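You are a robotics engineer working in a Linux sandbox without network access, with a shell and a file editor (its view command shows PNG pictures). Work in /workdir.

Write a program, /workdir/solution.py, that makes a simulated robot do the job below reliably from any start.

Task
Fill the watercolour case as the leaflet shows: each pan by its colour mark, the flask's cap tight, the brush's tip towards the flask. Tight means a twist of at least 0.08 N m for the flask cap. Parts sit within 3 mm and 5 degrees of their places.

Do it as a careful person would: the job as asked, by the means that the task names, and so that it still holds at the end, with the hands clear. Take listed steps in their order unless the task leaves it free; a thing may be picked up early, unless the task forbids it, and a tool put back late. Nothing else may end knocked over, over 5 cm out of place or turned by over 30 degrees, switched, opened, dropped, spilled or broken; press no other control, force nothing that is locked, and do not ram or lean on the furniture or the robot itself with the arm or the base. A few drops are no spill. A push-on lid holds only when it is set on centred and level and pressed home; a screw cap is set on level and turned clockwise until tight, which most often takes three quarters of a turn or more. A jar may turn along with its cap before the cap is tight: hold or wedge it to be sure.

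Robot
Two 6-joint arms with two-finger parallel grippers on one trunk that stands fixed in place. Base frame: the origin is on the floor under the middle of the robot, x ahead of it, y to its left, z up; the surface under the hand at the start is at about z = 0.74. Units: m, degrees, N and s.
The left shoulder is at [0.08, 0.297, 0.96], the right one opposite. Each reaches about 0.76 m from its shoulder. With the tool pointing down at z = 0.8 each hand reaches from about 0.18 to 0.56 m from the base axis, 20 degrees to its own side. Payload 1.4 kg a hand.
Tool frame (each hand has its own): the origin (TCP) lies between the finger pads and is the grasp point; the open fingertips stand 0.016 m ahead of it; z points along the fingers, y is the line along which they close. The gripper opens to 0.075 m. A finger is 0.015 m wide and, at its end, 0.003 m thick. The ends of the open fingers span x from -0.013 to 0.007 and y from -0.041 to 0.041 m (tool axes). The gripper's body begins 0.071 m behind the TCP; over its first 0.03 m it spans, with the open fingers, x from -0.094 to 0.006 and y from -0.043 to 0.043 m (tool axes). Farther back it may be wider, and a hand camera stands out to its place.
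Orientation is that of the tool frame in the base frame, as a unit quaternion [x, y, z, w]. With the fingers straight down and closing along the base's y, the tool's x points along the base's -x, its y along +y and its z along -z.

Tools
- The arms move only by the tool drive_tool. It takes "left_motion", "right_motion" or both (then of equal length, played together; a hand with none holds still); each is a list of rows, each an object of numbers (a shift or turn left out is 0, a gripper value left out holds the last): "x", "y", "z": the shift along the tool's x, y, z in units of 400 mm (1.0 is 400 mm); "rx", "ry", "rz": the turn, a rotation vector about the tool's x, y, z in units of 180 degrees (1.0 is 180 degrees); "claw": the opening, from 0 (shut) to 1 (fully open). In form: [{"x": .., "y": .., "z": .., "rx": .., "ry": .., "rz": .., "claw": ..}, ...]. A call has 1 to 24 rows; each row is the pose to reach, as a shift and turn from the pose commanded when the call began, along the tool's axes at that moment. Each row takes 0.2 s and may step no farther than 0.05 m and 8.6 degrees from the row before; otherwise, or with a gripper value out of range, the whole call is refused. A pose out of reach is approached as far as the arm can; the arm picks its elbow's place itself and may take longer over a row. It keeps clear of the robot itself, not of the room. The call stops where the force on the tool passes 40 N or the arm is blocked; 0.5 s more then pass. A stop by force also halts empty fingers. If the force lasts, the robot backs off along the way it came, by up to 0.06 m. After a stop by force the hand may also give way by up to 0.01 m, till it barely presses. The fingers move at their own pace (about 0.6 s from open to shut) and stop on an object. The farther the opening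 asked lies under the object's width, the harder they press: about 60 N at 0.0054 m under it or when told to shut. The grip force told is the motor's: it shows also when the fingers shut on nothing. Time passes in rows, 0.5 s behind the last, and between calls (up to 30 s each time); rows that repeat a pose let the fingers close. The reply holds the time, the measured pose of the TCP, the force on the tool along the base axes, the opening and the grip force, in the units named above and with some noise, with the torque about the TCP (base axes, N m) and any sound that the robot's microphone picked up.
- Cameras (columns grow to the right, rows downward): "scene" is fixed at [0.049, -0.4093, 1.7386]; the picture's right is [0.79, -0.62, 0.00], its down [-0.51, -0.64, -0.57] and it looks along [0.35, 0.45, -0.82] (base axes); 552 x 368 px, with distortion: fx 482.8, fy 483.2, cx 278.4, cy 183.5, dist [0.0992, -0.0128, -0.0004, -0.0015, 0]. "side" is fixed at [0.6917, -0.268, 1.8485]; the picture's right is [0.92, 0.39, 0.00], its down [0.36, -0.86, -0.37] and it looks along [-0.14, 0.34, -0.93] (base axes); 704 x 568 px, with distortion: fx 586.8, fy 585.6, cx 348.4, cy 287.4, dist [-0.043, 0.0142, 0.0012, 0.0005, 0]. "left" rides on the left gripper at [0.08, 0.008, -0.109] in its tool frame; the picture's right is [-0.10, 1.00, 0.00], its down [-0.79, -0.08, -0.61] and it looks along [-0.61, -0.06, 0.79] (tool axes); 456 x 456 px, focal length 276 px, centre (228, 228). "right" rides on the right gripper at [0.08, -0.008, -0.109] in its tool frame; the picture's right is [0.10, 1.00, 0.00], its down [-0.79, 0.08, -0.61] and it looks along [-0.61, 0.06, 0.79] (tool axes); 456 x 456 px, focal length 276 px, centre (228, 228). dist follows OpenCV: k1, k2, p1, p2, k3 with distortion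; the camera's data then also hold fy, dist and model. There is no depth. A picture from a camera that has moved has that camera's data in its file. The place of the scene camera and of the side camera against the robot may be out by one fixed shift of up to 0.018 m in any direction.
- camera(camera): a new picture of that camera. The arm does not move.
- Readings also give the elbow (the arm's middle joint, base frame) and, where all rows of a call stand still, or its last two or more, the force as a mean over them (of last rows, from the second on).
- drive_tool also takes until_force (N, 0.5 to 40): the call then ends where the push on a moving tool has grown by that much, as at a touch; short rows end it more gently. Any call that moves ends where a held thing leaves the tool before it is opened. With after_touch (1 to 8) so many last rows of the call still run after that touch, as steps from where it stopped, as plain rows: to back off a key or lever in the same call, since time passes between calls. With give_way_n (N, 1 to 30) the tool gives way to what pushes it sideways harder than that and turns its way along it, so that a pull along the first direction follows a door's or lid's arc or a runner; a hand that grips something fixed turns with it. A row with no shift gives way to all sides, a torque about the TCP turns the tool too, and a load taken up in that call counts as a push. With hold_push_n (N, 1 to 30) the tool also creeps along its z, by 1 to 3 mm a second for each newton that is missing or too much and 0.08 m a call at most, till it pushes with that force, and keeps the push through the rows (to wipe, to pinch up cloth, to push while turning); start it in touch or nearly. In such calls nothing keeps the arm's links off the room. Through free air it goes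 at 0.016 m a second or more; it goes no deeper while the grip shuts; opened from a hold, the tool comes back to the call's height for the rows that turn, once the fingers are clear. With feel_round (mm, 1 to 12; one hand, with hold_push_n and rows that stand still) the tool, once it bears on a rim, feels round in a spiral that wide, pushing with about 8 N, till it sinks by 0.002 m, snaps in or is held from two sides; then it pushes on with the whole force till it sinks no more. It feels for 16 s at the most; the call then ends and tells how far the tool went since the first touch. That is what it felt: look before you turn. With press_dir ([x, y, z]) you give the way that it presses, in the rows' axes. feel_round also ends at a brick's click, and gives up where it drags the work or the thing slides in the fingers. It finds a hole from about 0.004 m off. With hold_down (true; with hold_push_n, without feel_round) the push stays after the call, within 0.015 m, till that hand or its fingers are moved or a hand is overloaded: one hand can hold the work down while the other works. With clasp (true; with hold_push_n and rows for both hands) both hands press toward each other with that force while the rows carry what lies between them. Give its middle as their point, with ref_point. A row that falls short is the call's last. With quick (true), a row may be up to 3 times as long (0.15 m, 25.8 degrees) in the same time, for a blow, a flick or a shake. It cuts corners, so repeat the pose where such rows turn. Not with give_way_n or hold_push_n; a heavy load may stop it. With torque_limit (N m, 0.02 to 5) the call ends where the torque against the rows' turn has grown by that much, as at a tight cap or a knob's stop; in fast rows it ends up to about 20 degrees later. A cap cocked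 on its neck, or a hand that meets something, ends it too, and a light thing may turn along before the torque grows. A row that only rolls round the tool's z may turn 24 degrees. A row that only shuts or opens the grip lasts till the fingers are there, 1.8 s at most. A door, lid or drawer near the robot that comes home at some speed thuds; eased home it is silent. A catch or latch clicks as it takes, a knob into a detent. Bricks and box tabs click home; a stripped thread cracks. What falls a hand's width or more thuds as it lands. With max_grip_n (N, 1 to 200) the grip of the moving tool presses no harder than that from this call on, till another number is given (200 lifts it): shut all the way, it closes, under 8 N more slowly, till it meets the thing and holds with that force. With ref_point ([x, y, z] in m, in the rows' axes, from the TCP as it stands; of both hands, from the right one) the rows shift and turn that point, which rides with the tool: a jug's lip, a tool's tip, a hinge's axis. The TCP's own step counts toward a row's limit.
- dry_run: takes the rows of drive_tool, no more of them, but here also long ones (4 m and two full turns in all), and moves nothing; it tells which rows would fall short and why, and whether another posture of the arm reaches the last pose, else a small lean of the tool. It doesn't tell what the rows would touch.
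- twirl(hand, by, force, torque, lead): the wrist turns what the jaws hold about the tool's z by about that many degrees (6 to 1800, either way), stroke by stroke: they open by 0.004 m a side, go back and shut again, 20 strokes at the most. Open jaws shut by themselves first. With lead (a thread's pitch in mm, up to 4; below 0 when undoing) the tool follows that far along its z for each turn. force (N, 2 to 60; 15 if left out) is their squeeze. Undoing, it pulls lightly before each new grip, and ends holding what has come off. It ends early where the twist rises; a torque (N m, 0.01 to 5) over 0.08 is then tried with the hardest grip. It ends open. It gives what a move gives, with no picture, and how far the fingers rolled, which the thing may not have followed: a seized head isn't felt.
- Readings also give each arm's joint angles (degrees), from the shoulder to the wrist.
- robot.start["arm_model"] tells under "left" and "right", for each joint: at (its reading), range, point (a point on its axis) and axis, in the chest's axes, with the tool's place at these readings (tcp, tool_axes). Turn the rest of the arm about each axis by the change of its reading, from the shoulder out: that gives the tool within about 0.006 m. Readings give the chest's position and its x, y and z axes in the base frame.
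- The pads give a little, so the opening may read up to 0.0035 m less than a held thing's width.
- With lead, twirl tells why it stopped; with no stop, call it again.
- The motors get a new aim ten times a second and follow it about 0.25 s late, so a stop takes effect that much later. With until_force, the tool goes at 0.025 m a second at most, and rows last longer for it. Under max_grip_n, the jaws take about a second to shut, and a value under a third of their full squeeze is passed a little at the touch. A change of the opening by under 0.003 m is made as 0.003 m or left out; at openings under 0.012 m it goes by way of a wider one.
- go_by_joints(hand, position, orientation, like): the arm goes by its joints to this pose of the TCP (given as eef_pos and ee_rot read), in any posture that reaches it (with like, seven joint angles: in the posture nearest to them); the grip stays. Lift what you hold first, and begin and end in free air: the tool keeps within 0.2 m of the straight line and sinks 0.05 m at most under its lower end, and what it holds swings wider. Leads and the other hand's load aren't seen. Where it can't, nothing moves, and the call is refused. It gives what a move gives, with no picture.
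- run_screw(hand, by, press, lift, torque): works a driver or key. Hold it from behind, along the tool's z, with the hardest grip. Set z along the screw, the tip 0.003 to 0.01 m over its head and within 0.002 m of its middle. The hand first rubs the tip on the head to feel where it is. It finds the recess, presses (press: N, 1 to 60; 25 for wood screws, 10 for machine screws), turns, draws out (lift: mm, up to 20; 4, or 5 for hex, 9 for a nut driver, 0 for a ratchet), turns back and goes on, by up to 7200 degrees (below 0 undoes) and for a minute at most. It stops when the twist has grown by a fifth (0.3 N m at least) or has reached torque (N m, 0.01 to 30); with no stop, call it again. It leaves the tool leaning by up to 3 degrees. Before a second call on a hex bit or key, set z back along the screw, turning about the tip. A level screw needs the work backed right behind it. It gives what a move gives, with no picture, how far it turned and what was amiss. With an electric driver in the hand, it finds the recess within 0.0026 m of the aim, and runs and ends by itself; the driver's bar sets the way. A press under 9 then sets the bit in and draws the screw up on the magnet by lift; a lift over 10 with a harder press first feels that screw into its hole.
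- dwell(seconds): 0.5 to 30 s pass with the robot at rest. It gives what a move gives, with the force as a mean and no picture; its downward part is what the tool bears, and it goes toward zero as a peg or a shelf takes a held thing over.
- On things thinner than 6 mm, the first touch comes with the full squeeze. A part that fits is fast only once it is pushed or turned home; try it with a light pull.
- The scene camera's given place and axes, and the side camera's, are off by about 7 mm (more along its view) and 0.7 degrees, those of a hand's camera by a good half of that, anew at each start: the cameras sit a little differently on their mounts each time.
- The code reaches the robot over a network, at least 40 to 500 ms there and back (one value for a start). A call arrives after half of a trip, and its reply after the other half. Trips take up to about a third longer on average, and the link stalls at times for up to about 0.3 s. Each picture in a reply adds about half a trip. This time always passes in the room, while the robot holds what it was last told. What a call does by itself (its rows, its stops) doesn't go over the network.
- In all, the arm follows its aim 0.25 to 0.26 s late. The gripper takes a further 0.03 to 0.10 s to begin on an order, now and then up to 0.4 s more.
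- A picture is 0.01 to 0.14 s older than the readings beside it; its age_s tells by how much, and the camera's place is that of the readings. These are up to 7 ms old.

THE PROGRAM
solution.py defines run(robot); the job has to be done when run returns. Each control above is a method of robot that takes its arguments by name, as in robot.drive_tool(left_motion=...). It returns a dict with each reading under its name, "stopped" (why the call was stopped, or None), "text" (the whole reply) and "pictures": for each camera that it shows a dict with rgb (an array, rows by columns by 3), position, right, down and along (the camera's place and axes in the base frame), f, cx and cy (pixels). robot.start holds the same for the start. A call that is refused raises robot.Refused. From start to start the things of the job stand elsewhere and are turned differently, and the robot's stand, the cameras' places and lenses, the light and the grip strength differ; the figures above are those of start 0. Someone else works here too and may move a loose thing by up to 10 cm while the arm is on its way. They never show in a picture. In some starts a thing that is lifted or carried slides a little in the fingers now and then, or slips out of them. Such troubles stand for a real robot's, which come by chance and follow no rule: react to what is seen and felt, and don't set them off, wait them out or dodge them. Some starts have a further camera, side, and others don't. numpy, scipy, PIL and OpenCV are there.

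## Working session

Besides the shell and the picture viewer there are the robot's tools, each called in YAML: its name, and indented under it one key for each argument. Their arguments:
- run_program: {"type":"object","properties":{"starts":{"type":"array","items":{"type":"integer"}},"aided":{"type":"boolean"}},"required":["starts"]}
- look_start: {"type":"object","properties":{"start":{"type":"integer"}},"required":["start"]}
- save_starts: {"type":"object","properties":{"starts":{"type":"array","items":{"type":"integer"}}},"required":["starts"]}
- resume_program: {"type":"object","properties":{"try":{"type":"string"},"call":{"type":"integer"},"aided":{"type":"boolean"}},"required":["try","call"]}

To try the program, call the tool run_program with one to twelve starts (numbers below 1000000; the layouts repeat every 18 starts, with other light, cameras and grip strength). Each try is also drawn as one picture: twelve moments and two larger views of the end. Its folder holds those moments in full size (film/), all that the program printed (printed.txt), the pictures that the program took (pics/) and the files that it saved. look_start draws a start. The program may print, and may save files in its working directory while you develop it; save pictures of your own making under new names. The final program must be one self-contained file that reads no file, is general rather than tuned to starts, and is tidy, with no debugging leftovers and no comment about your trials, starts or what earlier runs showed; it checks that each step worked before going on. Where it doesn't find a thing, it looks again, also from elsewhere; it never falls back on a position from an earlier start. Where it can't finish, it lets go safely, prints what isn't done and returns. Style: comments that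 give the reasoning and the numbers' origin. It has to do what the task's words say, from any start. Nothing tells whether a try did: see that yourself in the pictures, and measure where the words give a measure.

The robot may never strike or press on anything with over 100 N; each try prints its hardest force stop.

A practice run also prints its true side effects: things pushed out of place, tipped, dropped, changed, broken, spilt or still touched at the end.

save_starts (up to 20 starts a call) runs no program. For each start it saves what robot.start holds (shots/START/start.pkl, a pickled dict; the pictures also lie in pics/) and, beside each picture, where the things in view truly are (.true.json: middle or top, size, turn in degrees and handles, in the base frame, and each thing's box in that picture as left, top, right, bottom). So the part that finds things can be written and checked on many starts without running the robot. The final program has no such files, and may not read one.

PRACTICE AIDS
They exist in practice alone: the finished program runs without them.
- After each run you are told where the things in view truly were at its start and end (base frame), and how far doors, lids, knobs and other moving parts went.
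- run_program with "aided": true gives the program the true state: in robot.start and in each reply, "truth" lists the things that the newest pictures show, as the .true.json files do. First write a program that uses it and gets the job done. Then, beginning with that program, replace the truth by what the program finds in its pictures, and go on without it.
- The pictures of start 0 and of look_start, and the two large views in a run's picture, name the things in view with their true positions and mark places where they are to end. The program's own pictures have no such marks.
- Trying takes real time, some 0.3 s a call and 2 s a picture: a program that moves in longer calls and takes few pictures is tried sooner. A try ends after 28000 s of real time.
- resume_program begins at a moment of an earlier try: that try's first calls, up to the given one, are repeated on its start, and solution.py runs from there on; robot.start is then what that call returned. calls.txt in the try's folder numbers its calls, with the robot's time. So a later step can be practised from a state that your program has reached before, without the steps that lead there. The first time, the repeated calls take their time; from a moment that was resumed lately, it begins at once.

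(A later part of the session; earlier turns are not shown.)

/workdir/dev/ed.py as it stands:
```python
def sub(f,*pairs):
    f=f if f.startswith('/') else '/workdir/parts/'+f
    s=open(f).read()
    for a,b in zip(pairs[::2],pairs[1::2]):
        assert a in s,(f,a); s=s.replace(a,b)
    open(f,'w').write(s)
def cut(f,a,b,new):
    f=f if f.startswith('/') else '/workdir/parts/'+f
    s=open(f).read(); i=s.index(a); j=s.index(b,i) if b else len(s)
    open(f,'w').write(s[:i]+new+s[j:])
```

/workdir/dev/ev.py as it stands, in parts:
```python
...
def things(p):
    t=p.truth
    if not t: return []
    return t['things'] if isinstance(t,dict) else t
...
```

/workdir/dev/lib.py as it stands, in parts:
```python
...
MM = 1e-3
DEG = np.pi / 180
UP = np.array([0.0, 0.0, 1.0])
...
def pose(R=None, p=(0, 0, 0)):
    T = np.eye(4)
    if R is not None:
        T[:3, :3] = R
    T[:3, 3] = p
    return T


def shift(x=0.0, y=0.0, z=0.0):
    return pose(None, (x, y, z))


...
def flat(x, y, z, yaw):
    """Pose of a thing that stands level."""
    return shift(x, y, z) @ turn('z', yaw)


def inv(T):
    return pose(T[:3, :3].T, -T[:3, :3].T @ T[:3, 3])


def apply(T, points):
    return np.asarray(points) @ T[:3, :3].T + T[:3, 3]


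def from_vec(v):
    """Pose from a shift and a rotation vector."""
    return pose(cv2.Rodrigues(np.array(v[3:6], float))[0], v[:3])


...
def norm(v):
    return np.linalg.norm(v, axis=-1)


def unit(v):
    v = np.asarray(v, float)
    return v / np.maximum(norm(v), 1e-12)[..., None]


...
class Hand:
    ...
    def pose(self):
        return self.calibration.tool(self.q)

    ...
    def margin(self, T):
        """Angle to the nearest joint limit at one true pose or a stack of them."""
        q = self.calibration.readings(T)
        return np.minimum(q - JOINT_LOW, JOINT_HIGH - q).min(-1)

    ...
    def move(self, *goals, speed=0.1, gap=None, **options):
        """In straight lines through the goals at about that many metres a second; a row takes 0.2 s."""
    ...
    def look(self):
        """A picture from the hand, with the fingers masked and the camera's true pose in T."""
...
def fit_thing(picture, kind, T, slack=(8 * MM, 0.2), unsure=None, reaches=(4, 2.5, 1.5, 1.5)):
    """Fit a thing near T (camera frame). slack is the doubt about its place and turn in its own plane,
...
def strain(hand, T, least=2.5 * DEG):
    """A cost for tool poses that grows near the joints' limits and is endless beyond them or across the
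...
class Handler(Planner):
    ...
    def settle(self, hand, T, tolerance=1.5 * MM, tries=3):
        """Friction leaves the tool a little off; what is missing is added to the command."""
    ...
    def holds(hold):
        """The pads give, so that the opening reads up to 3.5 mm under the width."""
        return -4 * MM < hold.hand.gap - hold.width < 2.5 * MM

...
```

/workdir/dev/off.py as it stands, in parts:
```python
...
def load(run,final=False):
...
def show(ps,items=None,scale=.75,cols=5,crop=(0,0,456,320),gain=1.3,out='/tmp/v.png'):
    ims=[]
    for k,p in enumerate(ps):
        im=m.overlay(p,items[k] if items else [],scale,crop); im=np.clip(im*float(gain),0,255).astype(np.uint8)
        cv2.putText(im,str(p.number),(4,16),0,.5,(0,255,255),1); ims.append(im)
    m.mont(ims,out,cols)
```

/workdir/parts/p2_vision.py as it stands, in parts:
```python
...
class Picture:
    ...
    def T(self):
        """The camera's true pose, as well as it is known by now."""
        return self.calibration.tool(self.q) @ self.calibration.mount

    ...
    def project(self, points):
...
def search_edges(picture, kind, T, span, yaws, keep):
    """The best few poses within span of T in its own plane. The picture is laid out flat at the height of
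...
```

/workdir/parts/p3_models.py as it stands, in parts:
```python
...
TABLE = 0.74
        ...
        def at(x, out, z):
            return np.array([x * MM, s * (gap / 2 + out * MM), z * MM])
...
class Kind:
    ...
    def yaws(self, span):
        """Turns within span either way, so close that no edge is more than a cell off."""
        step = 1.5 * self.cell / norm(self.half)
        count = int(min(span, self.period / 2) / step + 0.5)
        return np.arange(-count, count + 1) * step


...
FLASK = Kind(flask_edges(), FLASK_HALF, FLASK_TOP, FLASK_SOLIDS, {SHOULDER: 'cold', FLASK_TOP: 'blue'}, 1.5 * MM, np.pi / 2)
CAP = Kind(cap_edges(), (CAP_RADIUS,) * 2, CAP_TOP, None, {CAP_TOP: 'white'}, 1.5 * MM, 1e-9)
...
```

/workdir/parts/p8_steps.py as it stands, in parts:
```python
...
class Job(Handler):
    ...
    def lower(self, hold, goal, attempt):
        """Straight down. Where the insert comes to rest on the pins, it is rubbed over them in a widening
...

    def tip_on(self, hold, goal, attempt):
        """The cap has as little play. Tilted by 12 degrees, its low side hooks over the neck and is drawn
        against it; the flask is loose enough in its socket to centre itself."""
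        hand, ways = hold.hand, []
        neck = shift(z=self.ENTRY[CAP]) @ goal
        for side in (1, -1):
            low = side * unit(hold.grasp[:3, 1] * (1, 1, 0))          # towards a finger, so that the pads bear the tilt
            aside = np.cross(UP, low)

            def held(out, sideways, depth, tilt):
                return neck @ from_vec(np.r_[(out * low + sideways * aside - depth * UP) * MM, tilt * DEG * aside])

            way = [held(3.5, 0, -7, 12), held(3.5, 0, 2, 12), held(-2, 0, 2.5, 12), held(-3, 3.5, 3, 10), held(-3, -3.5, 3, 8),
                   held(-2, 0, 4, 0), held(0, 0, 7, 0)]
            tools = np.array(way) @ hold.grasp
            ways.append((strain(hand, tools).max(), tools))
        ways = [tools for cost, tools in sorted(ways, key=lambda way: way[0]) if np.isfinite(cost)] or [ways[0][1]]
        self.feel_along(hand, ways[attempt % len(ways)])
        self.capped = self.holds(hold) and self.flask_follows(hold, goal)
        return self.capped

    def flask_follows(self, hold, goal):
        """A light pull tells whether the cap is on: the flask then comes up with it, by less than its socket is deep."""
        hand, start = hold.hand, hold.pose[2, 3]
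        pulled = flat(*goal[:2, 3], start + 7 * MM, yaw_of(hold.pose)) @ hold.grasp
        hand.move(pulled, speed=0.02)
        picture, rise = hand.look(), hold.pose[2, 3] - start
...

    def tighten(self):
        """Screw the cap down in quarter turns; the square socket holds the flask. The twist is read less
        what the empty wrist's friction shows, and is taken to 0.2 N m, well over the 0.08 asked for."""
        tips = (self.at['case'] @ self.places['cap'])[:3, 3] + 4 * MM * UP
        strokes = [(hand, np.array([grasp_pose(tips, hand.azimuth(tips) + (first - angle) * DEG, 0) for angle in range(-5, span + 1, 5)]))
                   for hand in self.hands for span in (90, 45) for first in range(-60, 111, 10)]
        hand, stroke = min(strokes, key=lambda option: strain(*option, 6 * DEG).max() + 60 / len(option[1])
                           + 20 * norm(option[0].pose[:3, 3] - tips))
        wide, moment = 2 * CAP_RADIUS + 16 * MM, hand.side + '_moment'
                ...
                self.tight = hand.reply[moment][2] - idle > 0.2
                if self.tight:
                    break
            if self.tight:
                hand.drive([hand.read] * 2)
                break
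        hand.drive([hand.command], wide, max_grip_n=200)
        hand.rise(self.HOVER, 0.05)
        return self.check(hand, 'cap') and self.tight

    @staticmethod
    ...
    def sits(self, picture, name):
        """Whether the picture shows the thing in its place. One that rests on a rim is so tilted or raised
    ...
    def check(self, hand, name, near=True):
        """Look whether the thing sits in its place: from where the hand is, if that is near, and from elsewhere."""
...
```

resume_program:
  try: "027_start103"
  call: 396
  aided: true

```text
start 103: the program ran to its end; ended at 826 s after 106 calls; force stops 0; side effects: wc cap is still touched; picture: runs/029_start103/film.png
truly, at the start (base frame, m): watercolour case middle [0.59, -0.098, 0.752], turned 178.0 degrees; pan insert middle [0.639, 0.163, 0.751], turned -85.0 degrees; paint pan middle [0.275, -0.239, 0.747], turned 90.0 degrees; paint pan middle [0.529, 0.045, 0.747], turned -1.0 degrees; paint pan middle [0.301, 0.192, 0.747], turned 30.0 degrees; paint pan middle [0.314, -0.335, 0.747], turned 30.0 degrees; paint pan middle [0.349, -0.028, 0.747], turned -135.0 degrees; paint pan middle [0.537, -0.31, 0.747], turned 51.0 degrees; paint pan middle [0.429, -0.339, 0.747], turned -90.0 degrees; paint pan middle [0.479, 0.249, 0.747], turned 41.0 degrees; water flask middle [0.597, -0.28, 0.764], turned 146.0 degrees; wash brush middle [0.699, -0.281, 0.757], turned -75.0 degrees; flask cap middle [0.441, -0.26, 0.747], turned 115.0 degrees
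truly, at the end (base frame, m): watercolour case middle [0.381, -0.082, 0.752], turned -170.0 degrees; pan insert middle [0.414, -0.094, 0.763], turned -170.0 degrees; paint pan middle [0.471, -0.11, 0.759], turned -170.0 degrees; paint pan middle [0.436, -0.117, 0.759], turned 10.0 degrees; paint pan middle [0.4, -0.123, 0.759], turned 10.0 degrees; paint pan middle [0.365, -0.129, 0.759], turned -170.0 degrees; paint pan middle [0.463, -0.061, 0.759], turned 10.0 degrees; paint pan middle [0.428, -0.067, 0.759], turned -170.0 degrees; paint pan middle [0.392, -0.073, 0.759], turned 10.0 degrees; paint pan middle [0.357, -0.079, 0.759], turned 10.0 degrees; water flask middle [0.299, -0.127, 0.776], turned -80.0 degrees; wash brush middle [0.699, -0.281, 0.757], turned -75.0 degrees; flask cap middle [0.298, -0.128, 0.825], turned 178.0 degrees; brush rest middle [0.697, -0.273, 0.748], turned -75.0 degrees
5.]), 0, 0, 0, 9)
 439  see_held <cap right w29 lean0 c0.5 gap27.2> p10 = True [-0.1 -1.   0.7  0.8 -0.  -0. ]
 439  see_base p10 (88.0,30.0,-689.6,-90.0) = True (385.2,-88.3,-0.8,175.6)true(382,-88,0,176,t0)
 439  aim <cap right w29 lean0 c0.5 gap27.2> (88.0,30.0,-689.6,-90.0) 28.0m = True 
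 444  settle right (295.0,-100.2,78.8,168.6) 1.0m = 1.1m [-0.9 -0.1 -0.6]
 449 TRIAL 1 2 20 1 2.5 off ref -1.5 dz 0.1 [0.8 0.  0.7] (array([-1.,  6., 29.]), 1, 3, 19, 11) (array([-1.,  3., 31.]), 0, 0, 1, 12)
 451  see_held <cap right w29 lean0 c0.5 gap27.2> p13 = True [-0. -0.  0.  0. -0.  0.]
 451  see_base p13 (88.0,30.0,-689.6,-90.0) = True (385.3,-88.8,-0.7,175.7)true(382,-88,0,176,t0)
 451  aim <cap right w29 lean0 c0.5 gap27.2> (88.0,30.0,-689.6,-90.0) 28.0m = True 
 456  settle right (299.1,-101.1,78.9,168.7) 1.0m = 0.9m [-0.6 -0.2 -0.6]
 461 TRIAL 1 -2 20 1 2.5 ON ref -1.5 dz -3.6 [ 0.6 -0.1  0.7] (array([ 0.,  3., 30.]), 0, 0, 19, 14) (array([ 0., -1., 27.]), 0, 1, 1, 15)
 464 undo 20 (array([-3.,  6., 36.]), 0, 0, 0, 16)
 467  see_held <cap right w29 lean0 c0.5 gap27.5> p17 = True [-0.   0.1 -0.  -0.  -0.   0. ]
 467  see_base p17 (88.0,30.0,-689.6,-90.0) = True (385.7,-87.0,-0.8,-178.2)true(383,-86,0,-178,t0)
 469  see_held <cap right w29 lean0 c0.5 gap27.5> p18 = True [-0.   0.1 -0.  -0.  -0.   0. ]
 469  see_base p18 (88.0,30.0,-689.6,-90.0) = True (385.6,-87.4,-1.2,-178.1)true(383,-86,0,-178,t0)
 469  aim <cap right w29 lean0 c0.5 gap27.5> (88.0,30.0,-689.6,-90.0) 28.0m = True 
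 474  settle right (301.8,-131.3,78.9,-171.2) 1.0m = 1.4m [-0.9  0.1 -1.1]
 479 TRIAL -1 2 20 1 2.5 ON ref -0.9 dz -3.8 [ 0.9 -0.2  1.1] (array([ 0., -3., 30.]), 0, 0, 20, 19) (array([ 0.,  0., 27.]), 0, 1, 1, 20)
 482 undo 20 (array([-1.,  6., 36.]), 0, 0, 0, 21)
 485  see_held <cap right w29 lean0 c0.5 gap27.7> p22 = True [ 0.1  0.8 -0.7 -0.6  0.  -0. ]
 485  see_base p22 (88.0,30.0,-689.6,-90.0) = True (384.1,-82.6,-0.9,-170.4)true(381,-82,0,-170,t0)
 487  see_held <cap right w29 lean0 c0.5 gap27.7> p23 = True [ 0.  0. -0. -0.  0. -0.]
 487  see_base p23 (88.0,30.0,-689.6,-90.0) = True (384.2,-82.7,-0.6,-170.4)true(381,-82,0,-170,t0)
 487  aim <cap right w29 lean0 c0.5 gap27.7> (88.0,30.0,-689.6,-90.0) 28.0m = True 
 492  settle right (302.1,-138.0,78.6,-166.8) 1.0m = 1.2m [-0.9 -0.1 -0.8]
 497 TRIAL -1 -2 20 1 2.5 ON ref -1.1 dz -3.8 [ 0.9 -0.2  0.8] (array([ 0., -3., 32.]), 0, 0, 20, 24) (array([ 0.,  0., 27.]), 0, 0, 0, 25)
 500 undo 20 (array([ 2.,  0., 36.]), 0, 0, 0, 26)
```

```bash
cd /workdir; grep -E "TRIAL|undo|see_held|STOP" runs/029*/printed.txt | cut -c1-200
```

```text
 405   see_held <cap right w29 lean0 c0.5 gap27.7> p1 = True [ 0.  -0.3 -0.1 -0.   0.   0. ]
 408  see_held <cap right w29 lean0 c0.5 gap27.7> p2 = True [ 0.1  0.3  1.   0.4  0.  -0. ]
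 418 TRIAL 1 0 20 1 2.5 off ref -0.5 dz -0.1 [ 0.6 -0.1  1.1] (array([-1.,  7., 29.]), 1, 2, 19, 3) (array([ 1.,  3., 31.]), 0, 0, 1, 4)
 420  see_held <cap right w29 lean0 c0.5 gap27.7> p5 = True [-0.  0. -0. -0. -0.  0.]
 430 TRIAL -1 0 20 1 2.5 ON ref -0.4 dz -3.9 [0.1 0.3 0.4] (array([ 1., -4., 31.]), 0, 0, 20, 6) (array([ 0.,  0., 27.]), 0, 0, 0, 7)
 433 undo 20 (array([-1., -1., 29.]), 1, 2, 1, 8)
 436 undo 45 (array([-1.,  0., 35.]), 0, 0, 0, 9)
 439  see_held <cap right w29 lean0 c0.5 gap27.2> p10 = True [-0.1 -1.   0.7  0.8 -0.  -0. ]
 449 TRIAL 1 2 20 1 2.5 off ref -1.5 dz 0.1 [0.8 0.  0.7] (array([-1.,  6., 29.]), 1, 3, 19, 11) (array([-1.,  3., 31.]), 0, 0, 1, 12)
 451  see_held <cap right w29 lean0 c0.5 gap27.2> p13 = True [-0. -0.  0.  0. -0.  0.]
 461 TRIAL 1 -2 20 1 2.5 ON ref -1.5 dz -3.6 [ 0.6 -0.1  0.7] (array([ 0.,  3., 30.]), 0, 0, 19, 14) (array([ 0., -1., 27.]), 0, 1, 1, 15)
 464 undo 20 (array([-3.,  6., 36.]), 0, 0, 0, 16)
 467  see_held <cap right w29 lean0 c0.5 gap27.5> p17 = True [-0.   0.1 -0.  -0.  -0.   0. ]
 469  see_held <cap right w29 lean0 c0.5 gap27.5> p18 = True [-0.   0.1 -0.  -0.  -0.   0. ]
 479 TRIAL -1 2 20 1 2.5 ON ref -0.9 dz -3.8 [ 0.9 -0.2  1.1] (array([ 0., -3., 30.]), 0, 0, 20, 19) (array([ 0.,  0., 27.]), 0, 1, 1, 20)
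 482 undo 20 (array([-1.,  6., 36.]), 0, 0, 0, 21)
 485  see_held <cap right w29 lean0 c0.5 gap27.7> p22 = True [ 0.1  0.8 -0.7 -0.6  0.  -0. ]
 487  see_held <cap right w29 lean0 c0.5 gap27.7> p23 = True [ 0.  0. -0. -0.  0. -0.]
 497 TRIAL -1 -2 20 1 2.5 ON ref -1.1 dz -3.8 [ 0.9 -0.2  0.8] (array([ 0., -3., 32.]), 0, 0, 20, 24) (array([ 0.,  0., 27.]), 0, 0, 0, 25)
 500 undo 20 (array([ 2.,  0., 36.]), 0, 0, 0, 26)
```

```bash
cd /workdir/dev; python3 - <<'E'
from ed import *
cut('p8_steps.py','    def tip_on','    def tighten','''    def tip_on(self, hold, goal, attempt):
        """The cap has as little play. Tilted towards a finger, its low side hooks over the neck and is drawn
        against it; the flask is loose enough in its socket to centre itself. A first touch well off centre
        gives the neck's height as the arm reads it, and a cap that is on lies 4 mm lower."""
        hand, neck = hold.hand, shift(z=self.ENTRY[CAP]) @ goal
        across = unit(hold.grasp[:3, 1] * (1, 1, 0))

        def held(side, out, up, tilt=0):
            return neck @ from_vec(np.r_[(side * out * across + up * UP) * MM, side * tilt * DEG * np.cross(UP, across)]) @ hold.grasp

        sides = sorted((1, -1), key=lambda side: strain(hand, held(side, 4, 5, 18)))
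        sides = [side for side in sides if hand.margin(held(side, 4, 5, 18)) > 1 * DEG] or sides
        hand.move(held(sides[0], 7, 5), held(sides[0], 7, -4.5), speed=0.03)
        neck = shift(z=hold.pose[2, 3] - neck[2, 3]) @ neck
        for k, draw in enumerate(((1.5, 1.5, -0.5, 3.5), (3.5, -0.5, 1.5, 1.5))[attempt % 2]):
            side = sides[k % len(sides)]
            hand.move(shift(z=5 * MM) @ hand.pose, held(side, 4.5, 5, 18), held(side, 4.5, 0.7, 18), speed=0.04)
            self.settle(hand, held(side, 4.5, 0.7, 18), 1 * MM)
            hand.move(held(side, -draw, 0.7, 18), held(side, -draw, -2, 10), held(side, -draw, -4), held(side, 0, -7), speed=0.02)
            self.capped = self.holds(hold) and hold.pose[2, 3] < neck[2, 3] - 2 * MM
            print('   hook', side, draw, (hold.pose[2, 3] - neck[2, 3]) / MM, (neck[2, 3] - goal[2, 3]) / MM)
            if self.capped or not self.holds(hold):
                break
        return self.capped

''')
sub('p8_steps.py',"""        return self.check(hand, 'cap') and self.tight
""","""        if self.check(hand, 'cap'):
            return self.tight
        where = self.at.pop('cap')
        self.capped = not self.sits(hand.look(), 'flask')          # a bare neck: the cap has come off
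        self.at['cap'], self.tight = where, self.tight and self.capped
        return False
""")
E
cd ..;  awk '/> achieve blue/{f=1} /> achieve green/{f=0} f' runs/027_start103/printed.txt | cut -c1-170 | grep -vE "see_held|settle" | head -50; grep -E "^ *[0-9]+ +(left|right) " runs/027_start110/printed.txt | cut -c1-200; grep -E "p25[01] " runs/027_start110/printed.txt | cut -c1-150
```

```text
 231 > achieve blue
 231  > install blue
 231   > pick blue 
 233     see p69 blue 20.0m 209.4m = True (367.2,81.1,0.8,149.4)true(363,80,0,-30,t0)
 235     close_on <blue right w21 lean10 c1.0 gap20.0> = True 
 237   < pick = <blue right w21 lean10 c1.0 gap20.0> 
 237   > put_in <blue right w21 lean10 c1.0 gap20.0>
 238     carry <blue right w21 lean10 c1.0 gap20.0> (468.6,-89.5,35.3,174.3) = True 
 239     see_base p71 (-84.0,-7.0,-727.6,0.0) = True (384.9,-86.9,-0.8,174.4)true(381,-86,0,175,t0)
 239     aim <blue right w21 lean10 c1.0 gap20.0> (-84.0,-7.0,-727.6,0.0) 24.0m = True 
 244     tip_in <blue right w21 lean10 c1.0 gap20.0> (469.1,-88.0,11.6,174.4) 0 = False [ 0.1 -2.8  4.5 -0.1  0.1 -0.2]
 246     see_base p72 (-84.0,-7.0,-727.6,0.0) = True (385.4,-86.7,-0.4,174.9)true(381,-86,0,175,t0)
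 246     aim <blue right w21 lean10 c1.0 gap20.0> (-84.0,-7.0,-727.6,0.0) 24.0m = True 
 251     tip_in <blue right w21 lean10 c1.0 gap20.0> (469.6,-87.2,12.0,174.9) 1 = False [ 0.7 -1.7  4.4 -0.3 -0.1  0. ]
 253     see_base p73 (-84.0,-7.0,-727.6,0.0) = True (386.0,-85.9,-0.7,174.2)true(381,-86,0,175,t0)
 253     aim <blue right w21 lean10 c1.0 gap20.0> (-84.0,-7.0,-727.6,0.0) 24.0m = True 
 256     tip_in <blue right w21 lean10 c1.0 gap20.0> (470.3,-87.4,11.7,174.2) 2 = False [ 1.5 -0.7  4.6 -0.  -0.4 -0. ]
 258     see_base p74 (-84.0,-7.0,-727.6,0.0) = True (386.1,-86.5,-0.6,174.0)true(381,-86,0,175,t0)
 258     aim <blue right w21 lean10 c1.0 gap20.0> (-84.0,-7.0,-727.6,0.0) 24.0m = True 
 264     tip_in <blue right w21 lean10 c1.0 gap20.0> (470.3,-88.3,11.8,174.0) 3 = False [-0.1 -1.   5.  -0.4  0.3 -0.2]
 265    > put_back <blue right w21 lean10 c1.0 gap20.0>
 267      carry <blue right w21 lean10 c1.0 gap20.0> (530.0,-240.0,20.0,90.0) = True 
 271    < put_back = None 
 271   < put_in = False 
 271  < install = False 
 273   view_case right = True (383.8,-86.3,0.0,174.5)true(381,-86,0,175,t0)
 273  > install blue
 273   > pick blue 
 275     see p77 blue 20.0m 209.4m = True (530.1,-238.6,1.4,90.4)true(525,-238,0,-89,t0)
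 277     close_on <blue right w21 lean10 c1.0 gap20.0> = True 
 279   < pick = <blue right w21 lean10 c1.0 gap20.0> 
 279   > put_in <blue right w21 lean10 c1.0 gap20.0>
 281     carry <blue right w21 lean10 c1.0 gap20.0> (468.1,-87.4,36.4,174.5) = True 
 282     see_base p79 (-84.0,-7.0,-727.6,0.0) = True (385.5,-85.8,-1.1,174.0)true(381,-86,0,175,t0)
 282     aim <blue right w21 lean10 c1.0 gap20.0> (-84.0,-7.0,-727.6,0.0) 24.0m = True 
 288     tip_in <blue right w21 lean10 c1.0 gap20.0> (469.7,-87.6,11.3,174.0) 0 = True [ 1.5 -0.9  2.3 -0.1  0.1  0.1]
 291     see_base p80 (-84.0,-7.0,-727.6,0.0) = True (385.2,-85.3,-0.3,174.2)true(381,-86,0,175,t0)
 291     sits p80 blue = True fit61/1.00 [ 0.4  0.1 -0.5  0.6 -0.   0. ] true(465,-88,12,-6,t0)
 291   < put_in = True 
 291  < install = True 
 291 < achieve = True 
 291 CHECKPOINT achieve ('blue',) t=488.0 cpu=43
  79 left False 7 off [ 0.3 -0.9  1.2 -3.   2.2  1.4] mount [-2.7 -2.9  1.8  0.   0.4 -0. ] base [-12.5  -4.6  -2.5   0.3  -0.2] rms [2.4 0.7 1.8 0.3 0.2 0.1]
  79 right True 7 off [-0.   0.2  0.7  1.5  0.9 -0.2] mount [ 1.3 -2.7 -3.6  0.3 -0.   0.2] base [ 8.3 -1.8 -2.4 -0.1 -0.8] rms [0.6 1.1 0.3 0.1 0.1 0.1]
 189 left True 11 off [-0.1  0.1  0.3 -2.9  2.3  1.8] mount [-2.4 -1.1  4.5 -0.1  0.6  0.2] base [-15.7  -1.8   0.4   0.1  -0.5] rms [2.  1.  1.7 0.2 0.2 0.1]
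 189 right True 11 off [-0.   0.6  0.9  1.   0.9 -0.1] mount [ 1.  -2.7 -3.1  0.3  0.   0.2] base [ 8.4 -1.9  0.2 -0.  -1. ] rms [0.5 0.9 0.6 0.1 0.1 0.1]
 673     see p250 flask 20.0m 209.4m = False (658.5,-280.4,1.8,3.5)true(656,-284,0,94,t0)
 673     see p250 flask 130.0m 3141.6m = False (658.5,-280.4,1.8,3.5)true(656,-284,0,94,t0)
 675      see p251 flask 160.0m 3141.6m = True (641.2,-281.6,-5.0,2.5)true(656,-284,0,94,t0)
```

```bash
cd /workdir; for s in 101 102 103 110; do grep -E "tip_in|lower" runs/027_start$s/printed.txt | sed -E 's/ +[0-9]+ +[a-z_]+ <([a-z]+) (.)[a-z]+ w[0-9]+ lean([0-9]+)[^>]*> \([^)]*\) /\1 \2\3 /; s/ = True//; s/  +/ /g' | awk '{gsub(/\[ /,"["); printf "%s %s %s %s %s %s %s; ", $1,$2,$3,$4,$5,$6,($4=="=")?$7" "$8:""}'; echo; done; cd dev; python3 - <<'E'
from ev import *
ps,_=load('027_start103'); qs,_=load('027_start110')
sel=[ps[71],ps[72],ps[73],ps[74],ps[79]]
for p in sel:
    tool=p.T@inv(p.calibration.mount)
    t=min((x for x in things(p) if x['name']=='paint pan'),key=lambda x:norm(x['centre']-tool[:3,3])); i=[x for x in things(p) if 'insert' in x['name']][0]
    print(p.number,(inv(flat(*i['centre'],i['yaw']*DEG))@np.r_[t['centre'],1])[:3]*1e3, t['tilt'], apply(inv(p.at['insert']),apply(p.at['blue'],(0,0,.0075)))*1e3-(0,0,11))
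print(qs[250].calibration.side,qs[251].calibration.side, qs[249].calibration.side, qs[250].q/DEG, qs[251].q/DEG)
show([qs[249],qs[250],qs[251]],[[(FLASK.edges,inv(p.T)@p.at['flask'],(0,255,0))] for p in qs[249:252]],1,3)
E
```

```text
insert l20 0 [0.6 -0.2 -2.3 ; yellow r5 0 [1.2 -0.3 1.6 ; orange l15 0 [1.9 2. 2. ; red l10 0 [-1.8 -1.4 2.4 ; purple r0 0 [1. 0.6 1.5 ; blue l10 0 [-1.6 -2.6 2.1 ; green r25 0 [1.5 0.7 2.5 ; brown r0 0 [1.1 0.4 0.8 ; black l0 0 [-1.5 -0.6 -0.2 ; flask r15 0 [-0.7 -0.4 1.5 ; brush r28 0 [1.4 0.3 -0.8 ; 
insert l5 0 [-1.2 -0.3 -1.9 ; yellow r10 0 [0.4 0.1 -1. ; yellow l0 0 [0.8 -0.4 2.8 ; orange l0 0 [-0.6 -0.3 3. ; red l0 0 [-1.7 -0.2 1.9 ; purple r5 0 [-0.3 -1.5 1.5 ; blue l0 0 [0.5 0.5 1.8 ; green r5 0 [-1.8 1.6 2. ; brown r5 0 [1.2 0.4 0. ; black l5 0 [1.6 -0.6 1.2 ; flask r0 0 [-1.8 1.5 0.3 ; brush r22 0 [0.1 -0.2 0.5 ; 
insert l25 0 [1.2 -0.6 -1.2 ; yellow r0 0 [1. -1.5 0.9 ; orange l25 0 [-0.7 0.2 2.6 ; red l20 0 [-0.7 1. 0.7 ; purple r0 0 [1.1 0.1 0.6 ; blue r10 0 = False [0.1 -2.8 4.5; blue r10 1 = False [0.7 -1.7 4.4; blue r10 2 = False [1.5 -0.7 4.6; blue r10 3 = False [-0.1 -1. 5.; blue r10 0 [1.5 -0.9 2.3 ; green r10 0 [0.1 0.4 2.3 ; brown r0 0 [-0.9 -0.9 1.8 ; black l5 0 [-1.6 1.4 2. ; flask r25 0 = False [0. -3.9 13.3; flask r25 1 [-1.5 -0.9 1.2 ; brush r30 0 [0.7 1. 1.9 ; 
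insert l15 0 [-0.5 1. -1. ; yellow r0 0 [0.4 0.6 2. ; orange l10 0 [-0.3 0.3 0.4 ; red l25 0 [-2.2 0.2 2.6 ; purple r5 0 [-0.6 0.1 2. ; blue r0 0 [-0.2 -0.1 0.9 ; green r0 0 = False [1.1 -2.1 4.2; green r0 1 [-0.3 0.8 3.2 ; brown r10 0 [-1.4 -0.4 1.9 ; black l15 0 [0.5 1.4 1.7 ; brush r40 0 [-0.3 0.1 0.4 ; 
71 [-54.39 -20.82  19.  ] 1 [-54.17 -24.03  20.54]
72 [-53.22 -22.73  18.  ] 0 [-53.81 -22.42  20.48]
73 [-52.71 -24.64  17.  ] 1 [-53.04 -24.45  19.29]
74 [-51.82 -23.55  16.  ] 1 [-52.85 -25.01  18.4 ]
79 [-49.94 -22.34  17.  ] 1 [-52.8  -22.94  18.8 ]
right right right [ 2.15 73.7  25.12 54.28 -0.29  1.56] [ 2.51 54.88 48.4  51.08 -1.08 -0.77]
```

View /tmp/v.png

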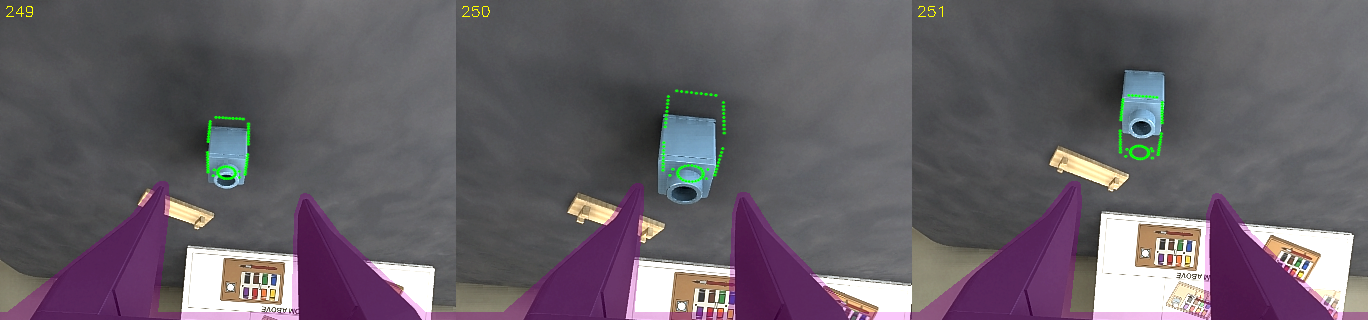

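```bash
cd /workdir; sed -n '668,678p' runs/027_start110/calls.txt | cut -c1-200; cat runs/027_start110/pics/67[35]_right.json | tr -d '\n ' | cut -c1-700; echo; cd dev; python3 - <<'E'
from ev import *
qs,_=load('027_start110')
for p in qs[116:130]+qs[240:262]:
    t=[x for x in things(p) if x['name']=='water flask']
    if not t: continue
    T=flat(*t[0]['centre'][:2],TABLE,t[0]['yaw']*DEG)
    fs=[fit_thing(p,FLASK,S,unsure=(.01,2*DEG),reaches=(6,4,2.5,1.5,1.5)) for S in search_edges(p,FLASK,inv(p.T)@T,0.04,FLASK.yaws(12*DEG),3)]
    f=max(fs,key=lambda f:f.count)
    print(p.number,p.calibration.side[0],(p.q/DEG).round(0),round(f.share,2),p.project(f.T[:3,3])-p.project((inv(p.T)@T)[:3,3]))
E
```

```text
668 1033.8 s drive_tool
669 1033.9 s camera
670 1036.1 s drive_tool
671 1036.2 s camera
672 1038.4 s drive_tool
673 1038.5 s camera
674 1040.5 s drive_tool
675 1040.6 s camera
676 1042.4 s drive_tool
677 1042.5 s camera
678 1044.5 s drive_tool
{"position":[0.5338,-0.2946,0.8851],"right":[-0.1482,0.9871,-0.0593],"down":[0.4107,0.116,0.9043],"along":[0.8996,0.1097,-0.4226],"f":276.2,"cx":228.0,"cy":228.0,"age_s":0.026}{"position":[0.4895,-0.2894,0.9399],"right":[-0.1176,0.9917,-0.0507],"down":[0.464,0.1,0.8801],"along":[0.878,0.0801,-0.4719],"f":276.2,"cx":228.0,"cy":228.0,"age_s":0.032}

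116 r [ 2. 72. 30. 52. -0.  1.] 0.99 [0.8 8.9]
117 r [ 2. 54. 51. 50. -1. -1.] 0.99 [3.74 3.62]
118 r [ 2. 71. 29. 52.  0.  2.] 1.0 [-0.44  8.57]
119 r [ 2. 54. 51. 50. -1. -1.] 1.0 [3.67 2.76]
120 r [ 2. 69. 33. 51. -0.  1.] 1.0 [0.62 7.4 ]
121 r [ 2. 54. 52. 50. -1. -1.] 1.0 [3.74 4.1 ]
122 r [ 2. 72. 28. 53. -0.  1.] 0.99 [0.4  8.12]
123 r [ 3. 55. 50. 51. -1. -1.] 1.0 [3.72 3.92]
124 r [ 2. 74. 28. 53. -0.  1.] 0.99 [-0.2   9.51]
125 r [ 3. 55. 50. 52. -1. -1.] 1.0 [3.68 4.4 ]
126 r [ 2. 74. 28. 53. -0.  1.] 0.95 [0.52 3.18]
127 r [ 3. 55. 50. 51. -1. -1.] 1.0 [3.59 2.77]Traceback (most recent call last):
  File "<stdin>", line 8, in <module>
ValueError: max() iterable argument is empty
```

```bash
cd /workdir/dev; python3 - <<'E'
from ev import *
import json
qs,_=load('027_start110')
files=sorted(f for f in glob.glob('/workdir/runs/027_start110/pics/*.json'))
J=[json.load(open(f)) for f in files]
for p in qs[240:282]:
    t=[x for x in things(p) if x['name']=='water flask']
    if not t: continue
    T=flat(*t[0]['centre'][:2],TABLE,t[0]['yaw']*DEG)
    fs=[fit_thing(p,FLASK,S,unsure=(.01,2*DEG),reaches=(6,4,2.5,1.5,1.5)) for S in search_edges(p,FLASK,inv(p.T)@T,0.04,FLASK.yaws(12*DEG),3)]
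    if not fs: continue
    f=max(fs,key=lambda f:f.count)
    j=[(os.path.basename(n),x.get('age_s')) for n,x in zip(files,J) if norm(np.array(x['position'])-p.given[:3,3])<1e-5]
    print(p.number,p.calibration.side[0],(p.q/DEG).round(0),round(f.share,2),p.project(f.T[:3,3])-p.project((inv(p.T)@T)[:3,3]),j[:2])
E
```

```text
240 r [ 3. 52. 55. 49. -1. -0.] 1.0 [3.46 3.93] [('706_right.json', 0.021)]
242 r [ 2. 70. 33. 51. -0.  1.] 0.97 [1.53 6.68] [('710_right.json', 0.032)]
243 r [ 3. 55. 50. 51. -1. -1.] 1.0 [4.04 3.61] [('712_right.json', 0.036)]
244 r [ 2. 72. 28. 53. -0.  1.] 0.97 [1.01 8.9 ] [('714_right.json', 0.045)]
245 r [ 3. 55. 51. 51. -1. -1.] 1.0 [3.51 4.04] [('716_right.json', 0.037)]
246 r [ 2. 73. 28. 54. -0.  2.] 0.99 [-0.02 13.11] [('718_right.json', 0.043)]
247 r [ 2. 54. 50. 51. -1. -1.] 1.0 [ 3.94 -4.24] [('720_right.json', 0.036)]
248 r [ 2. 68. 38. 48.  0.  2.] 0.97 [0.74 5.98] [('722_right.json', 0.019)]
249 r [ 2. 53. 55. 49. -1. -0.] 1.0 [3.32 3.76] [('724_right.json', 0.042)]
250 r [ 2. 74. 25. 54. -0.  2.] 0.99 [-1.34 27.51] [('726_right.json', 0.038)]
251 r [ 3. 55. 48. 51. -1. -1.] 1.0 [  5.27 -19.4 ] [('728_right.json', 0.018)]
252 r [ 2. 63. 47. 44. -1.  0.] 0.99 [0.32 3.39] [('730_right.json', 0.047)]
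253 r [ 3. 50. 59. 47. -1. -1.] 1.0 [3.64 3.57] [('732_right.json', 0.05)]
255 r [ 2. 73. 28. 53. -0.  1.] 0.97 [ 1.49 10.44] [('736_right.json', 0.041)]
256 r [ 3. 55. 49. 52. -1. -1.] 1.0 [ 3.96 -1.56] [('738_right.json', 0.034)]
257 r [ 2. 70. 33. 51. -0.  1.] 0.97 [-0.08  8.72] [('740_right.json', 0.023)]
258 r [ 2. 53. 52. 50. -1. -0.] 1.0 [3.08 3.25] [('742_right.json', 0.026)]
259 r [ 2. 73. 28. 53. -0.  1.] 0.96 [ 0.14 10.22] [('745_right.json', 0.022)]
260 r [ 2. 55. 49. 51. -1. -0.] 0.99 [  5.76 -21.09] [('747_right.json', 0.025)]
261 r [ 2. 64. 44. 45. -0.  1.] 0.99 [0.54 4.49] [('749_right.json', 0.039)]
262 r [ 3. 50. 59. 48. -1. -1.] 0.99 [3.82 3.41] [('751_right.json', 0.042)]
263 r [ 2. 73. 28. 54.  0.  2.] 1.0 [0.26 9.66] [('753_right.json', 0.025)]
264 r [ 3. 55. 51. 51. -1. -1.] 0.99 [3.85 2.16] [('755_right.json', 0.041)]
265 r [ 2. 72. 32. 51. -0.  2.] 0.96 [-0.27  7.72] [('757_right.json', 0.04)]
266 r [ 2. 54. 52. 50. -1. -0.] 1.0 [3.43 3.  ] [('759_right.json', 0.042)]
268 r [ 2. 71. 29. 52.  0.  2.] 1.0 [1.61 7.97] [('763_right.json', 0.021)]
269 r [ 2. 54. 51. 51. -1. -1.] 1.0 [3.85 3.11] [('765_right.json', 0.037)]
270 r [ 2. 71. 32. 52.  0.  1.] 0.99 [-0.41  8.96] [('767_right.json', 0.033)]
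271 r [ 3. 54. 52. 51. -1. -1.] 1.0 [3.85 3.85] [('769_right.json', 0.026)]
272 r [ 2. 70. 33. 52. -0.  1.] 0.99 [0.73 8.24] [('771_right.json', 0.032)]
273 r [ 3. 53. 52. 50. -1. -1.] 1.0 [4.27 3.19] [('773_right.json', 0.018)]
274 r [ 2. 72. 28. 53.  0.  2.] 1.0 [-0.2   8.54] [('775_right.json', 0.043)]
275 r [ 3. 54. 51. 51. -1. -0.] 0.99 [3.85 3.29] [('777_right.json', 0.036)]
276 r [ 2. 72. 30. 52.  0.  2.] 0.99 [-0.4   7.77] [('779_right.json', 0.033)]
277 r [ 3. 54. 52. 50. -1. -1.] 1.0 [3.7 4.1] [('781_right.json', 0.039)]
278 r [ 2. 73. 29. 52.  0.  2.] 0.95 [0.43 4.81] [('783_right.json', 0.038)]
279 r [ 3. 54. 51. 51. -1. -1.] 1.0 [3.49 2.99] [('785_right.json', 0.02)]
```

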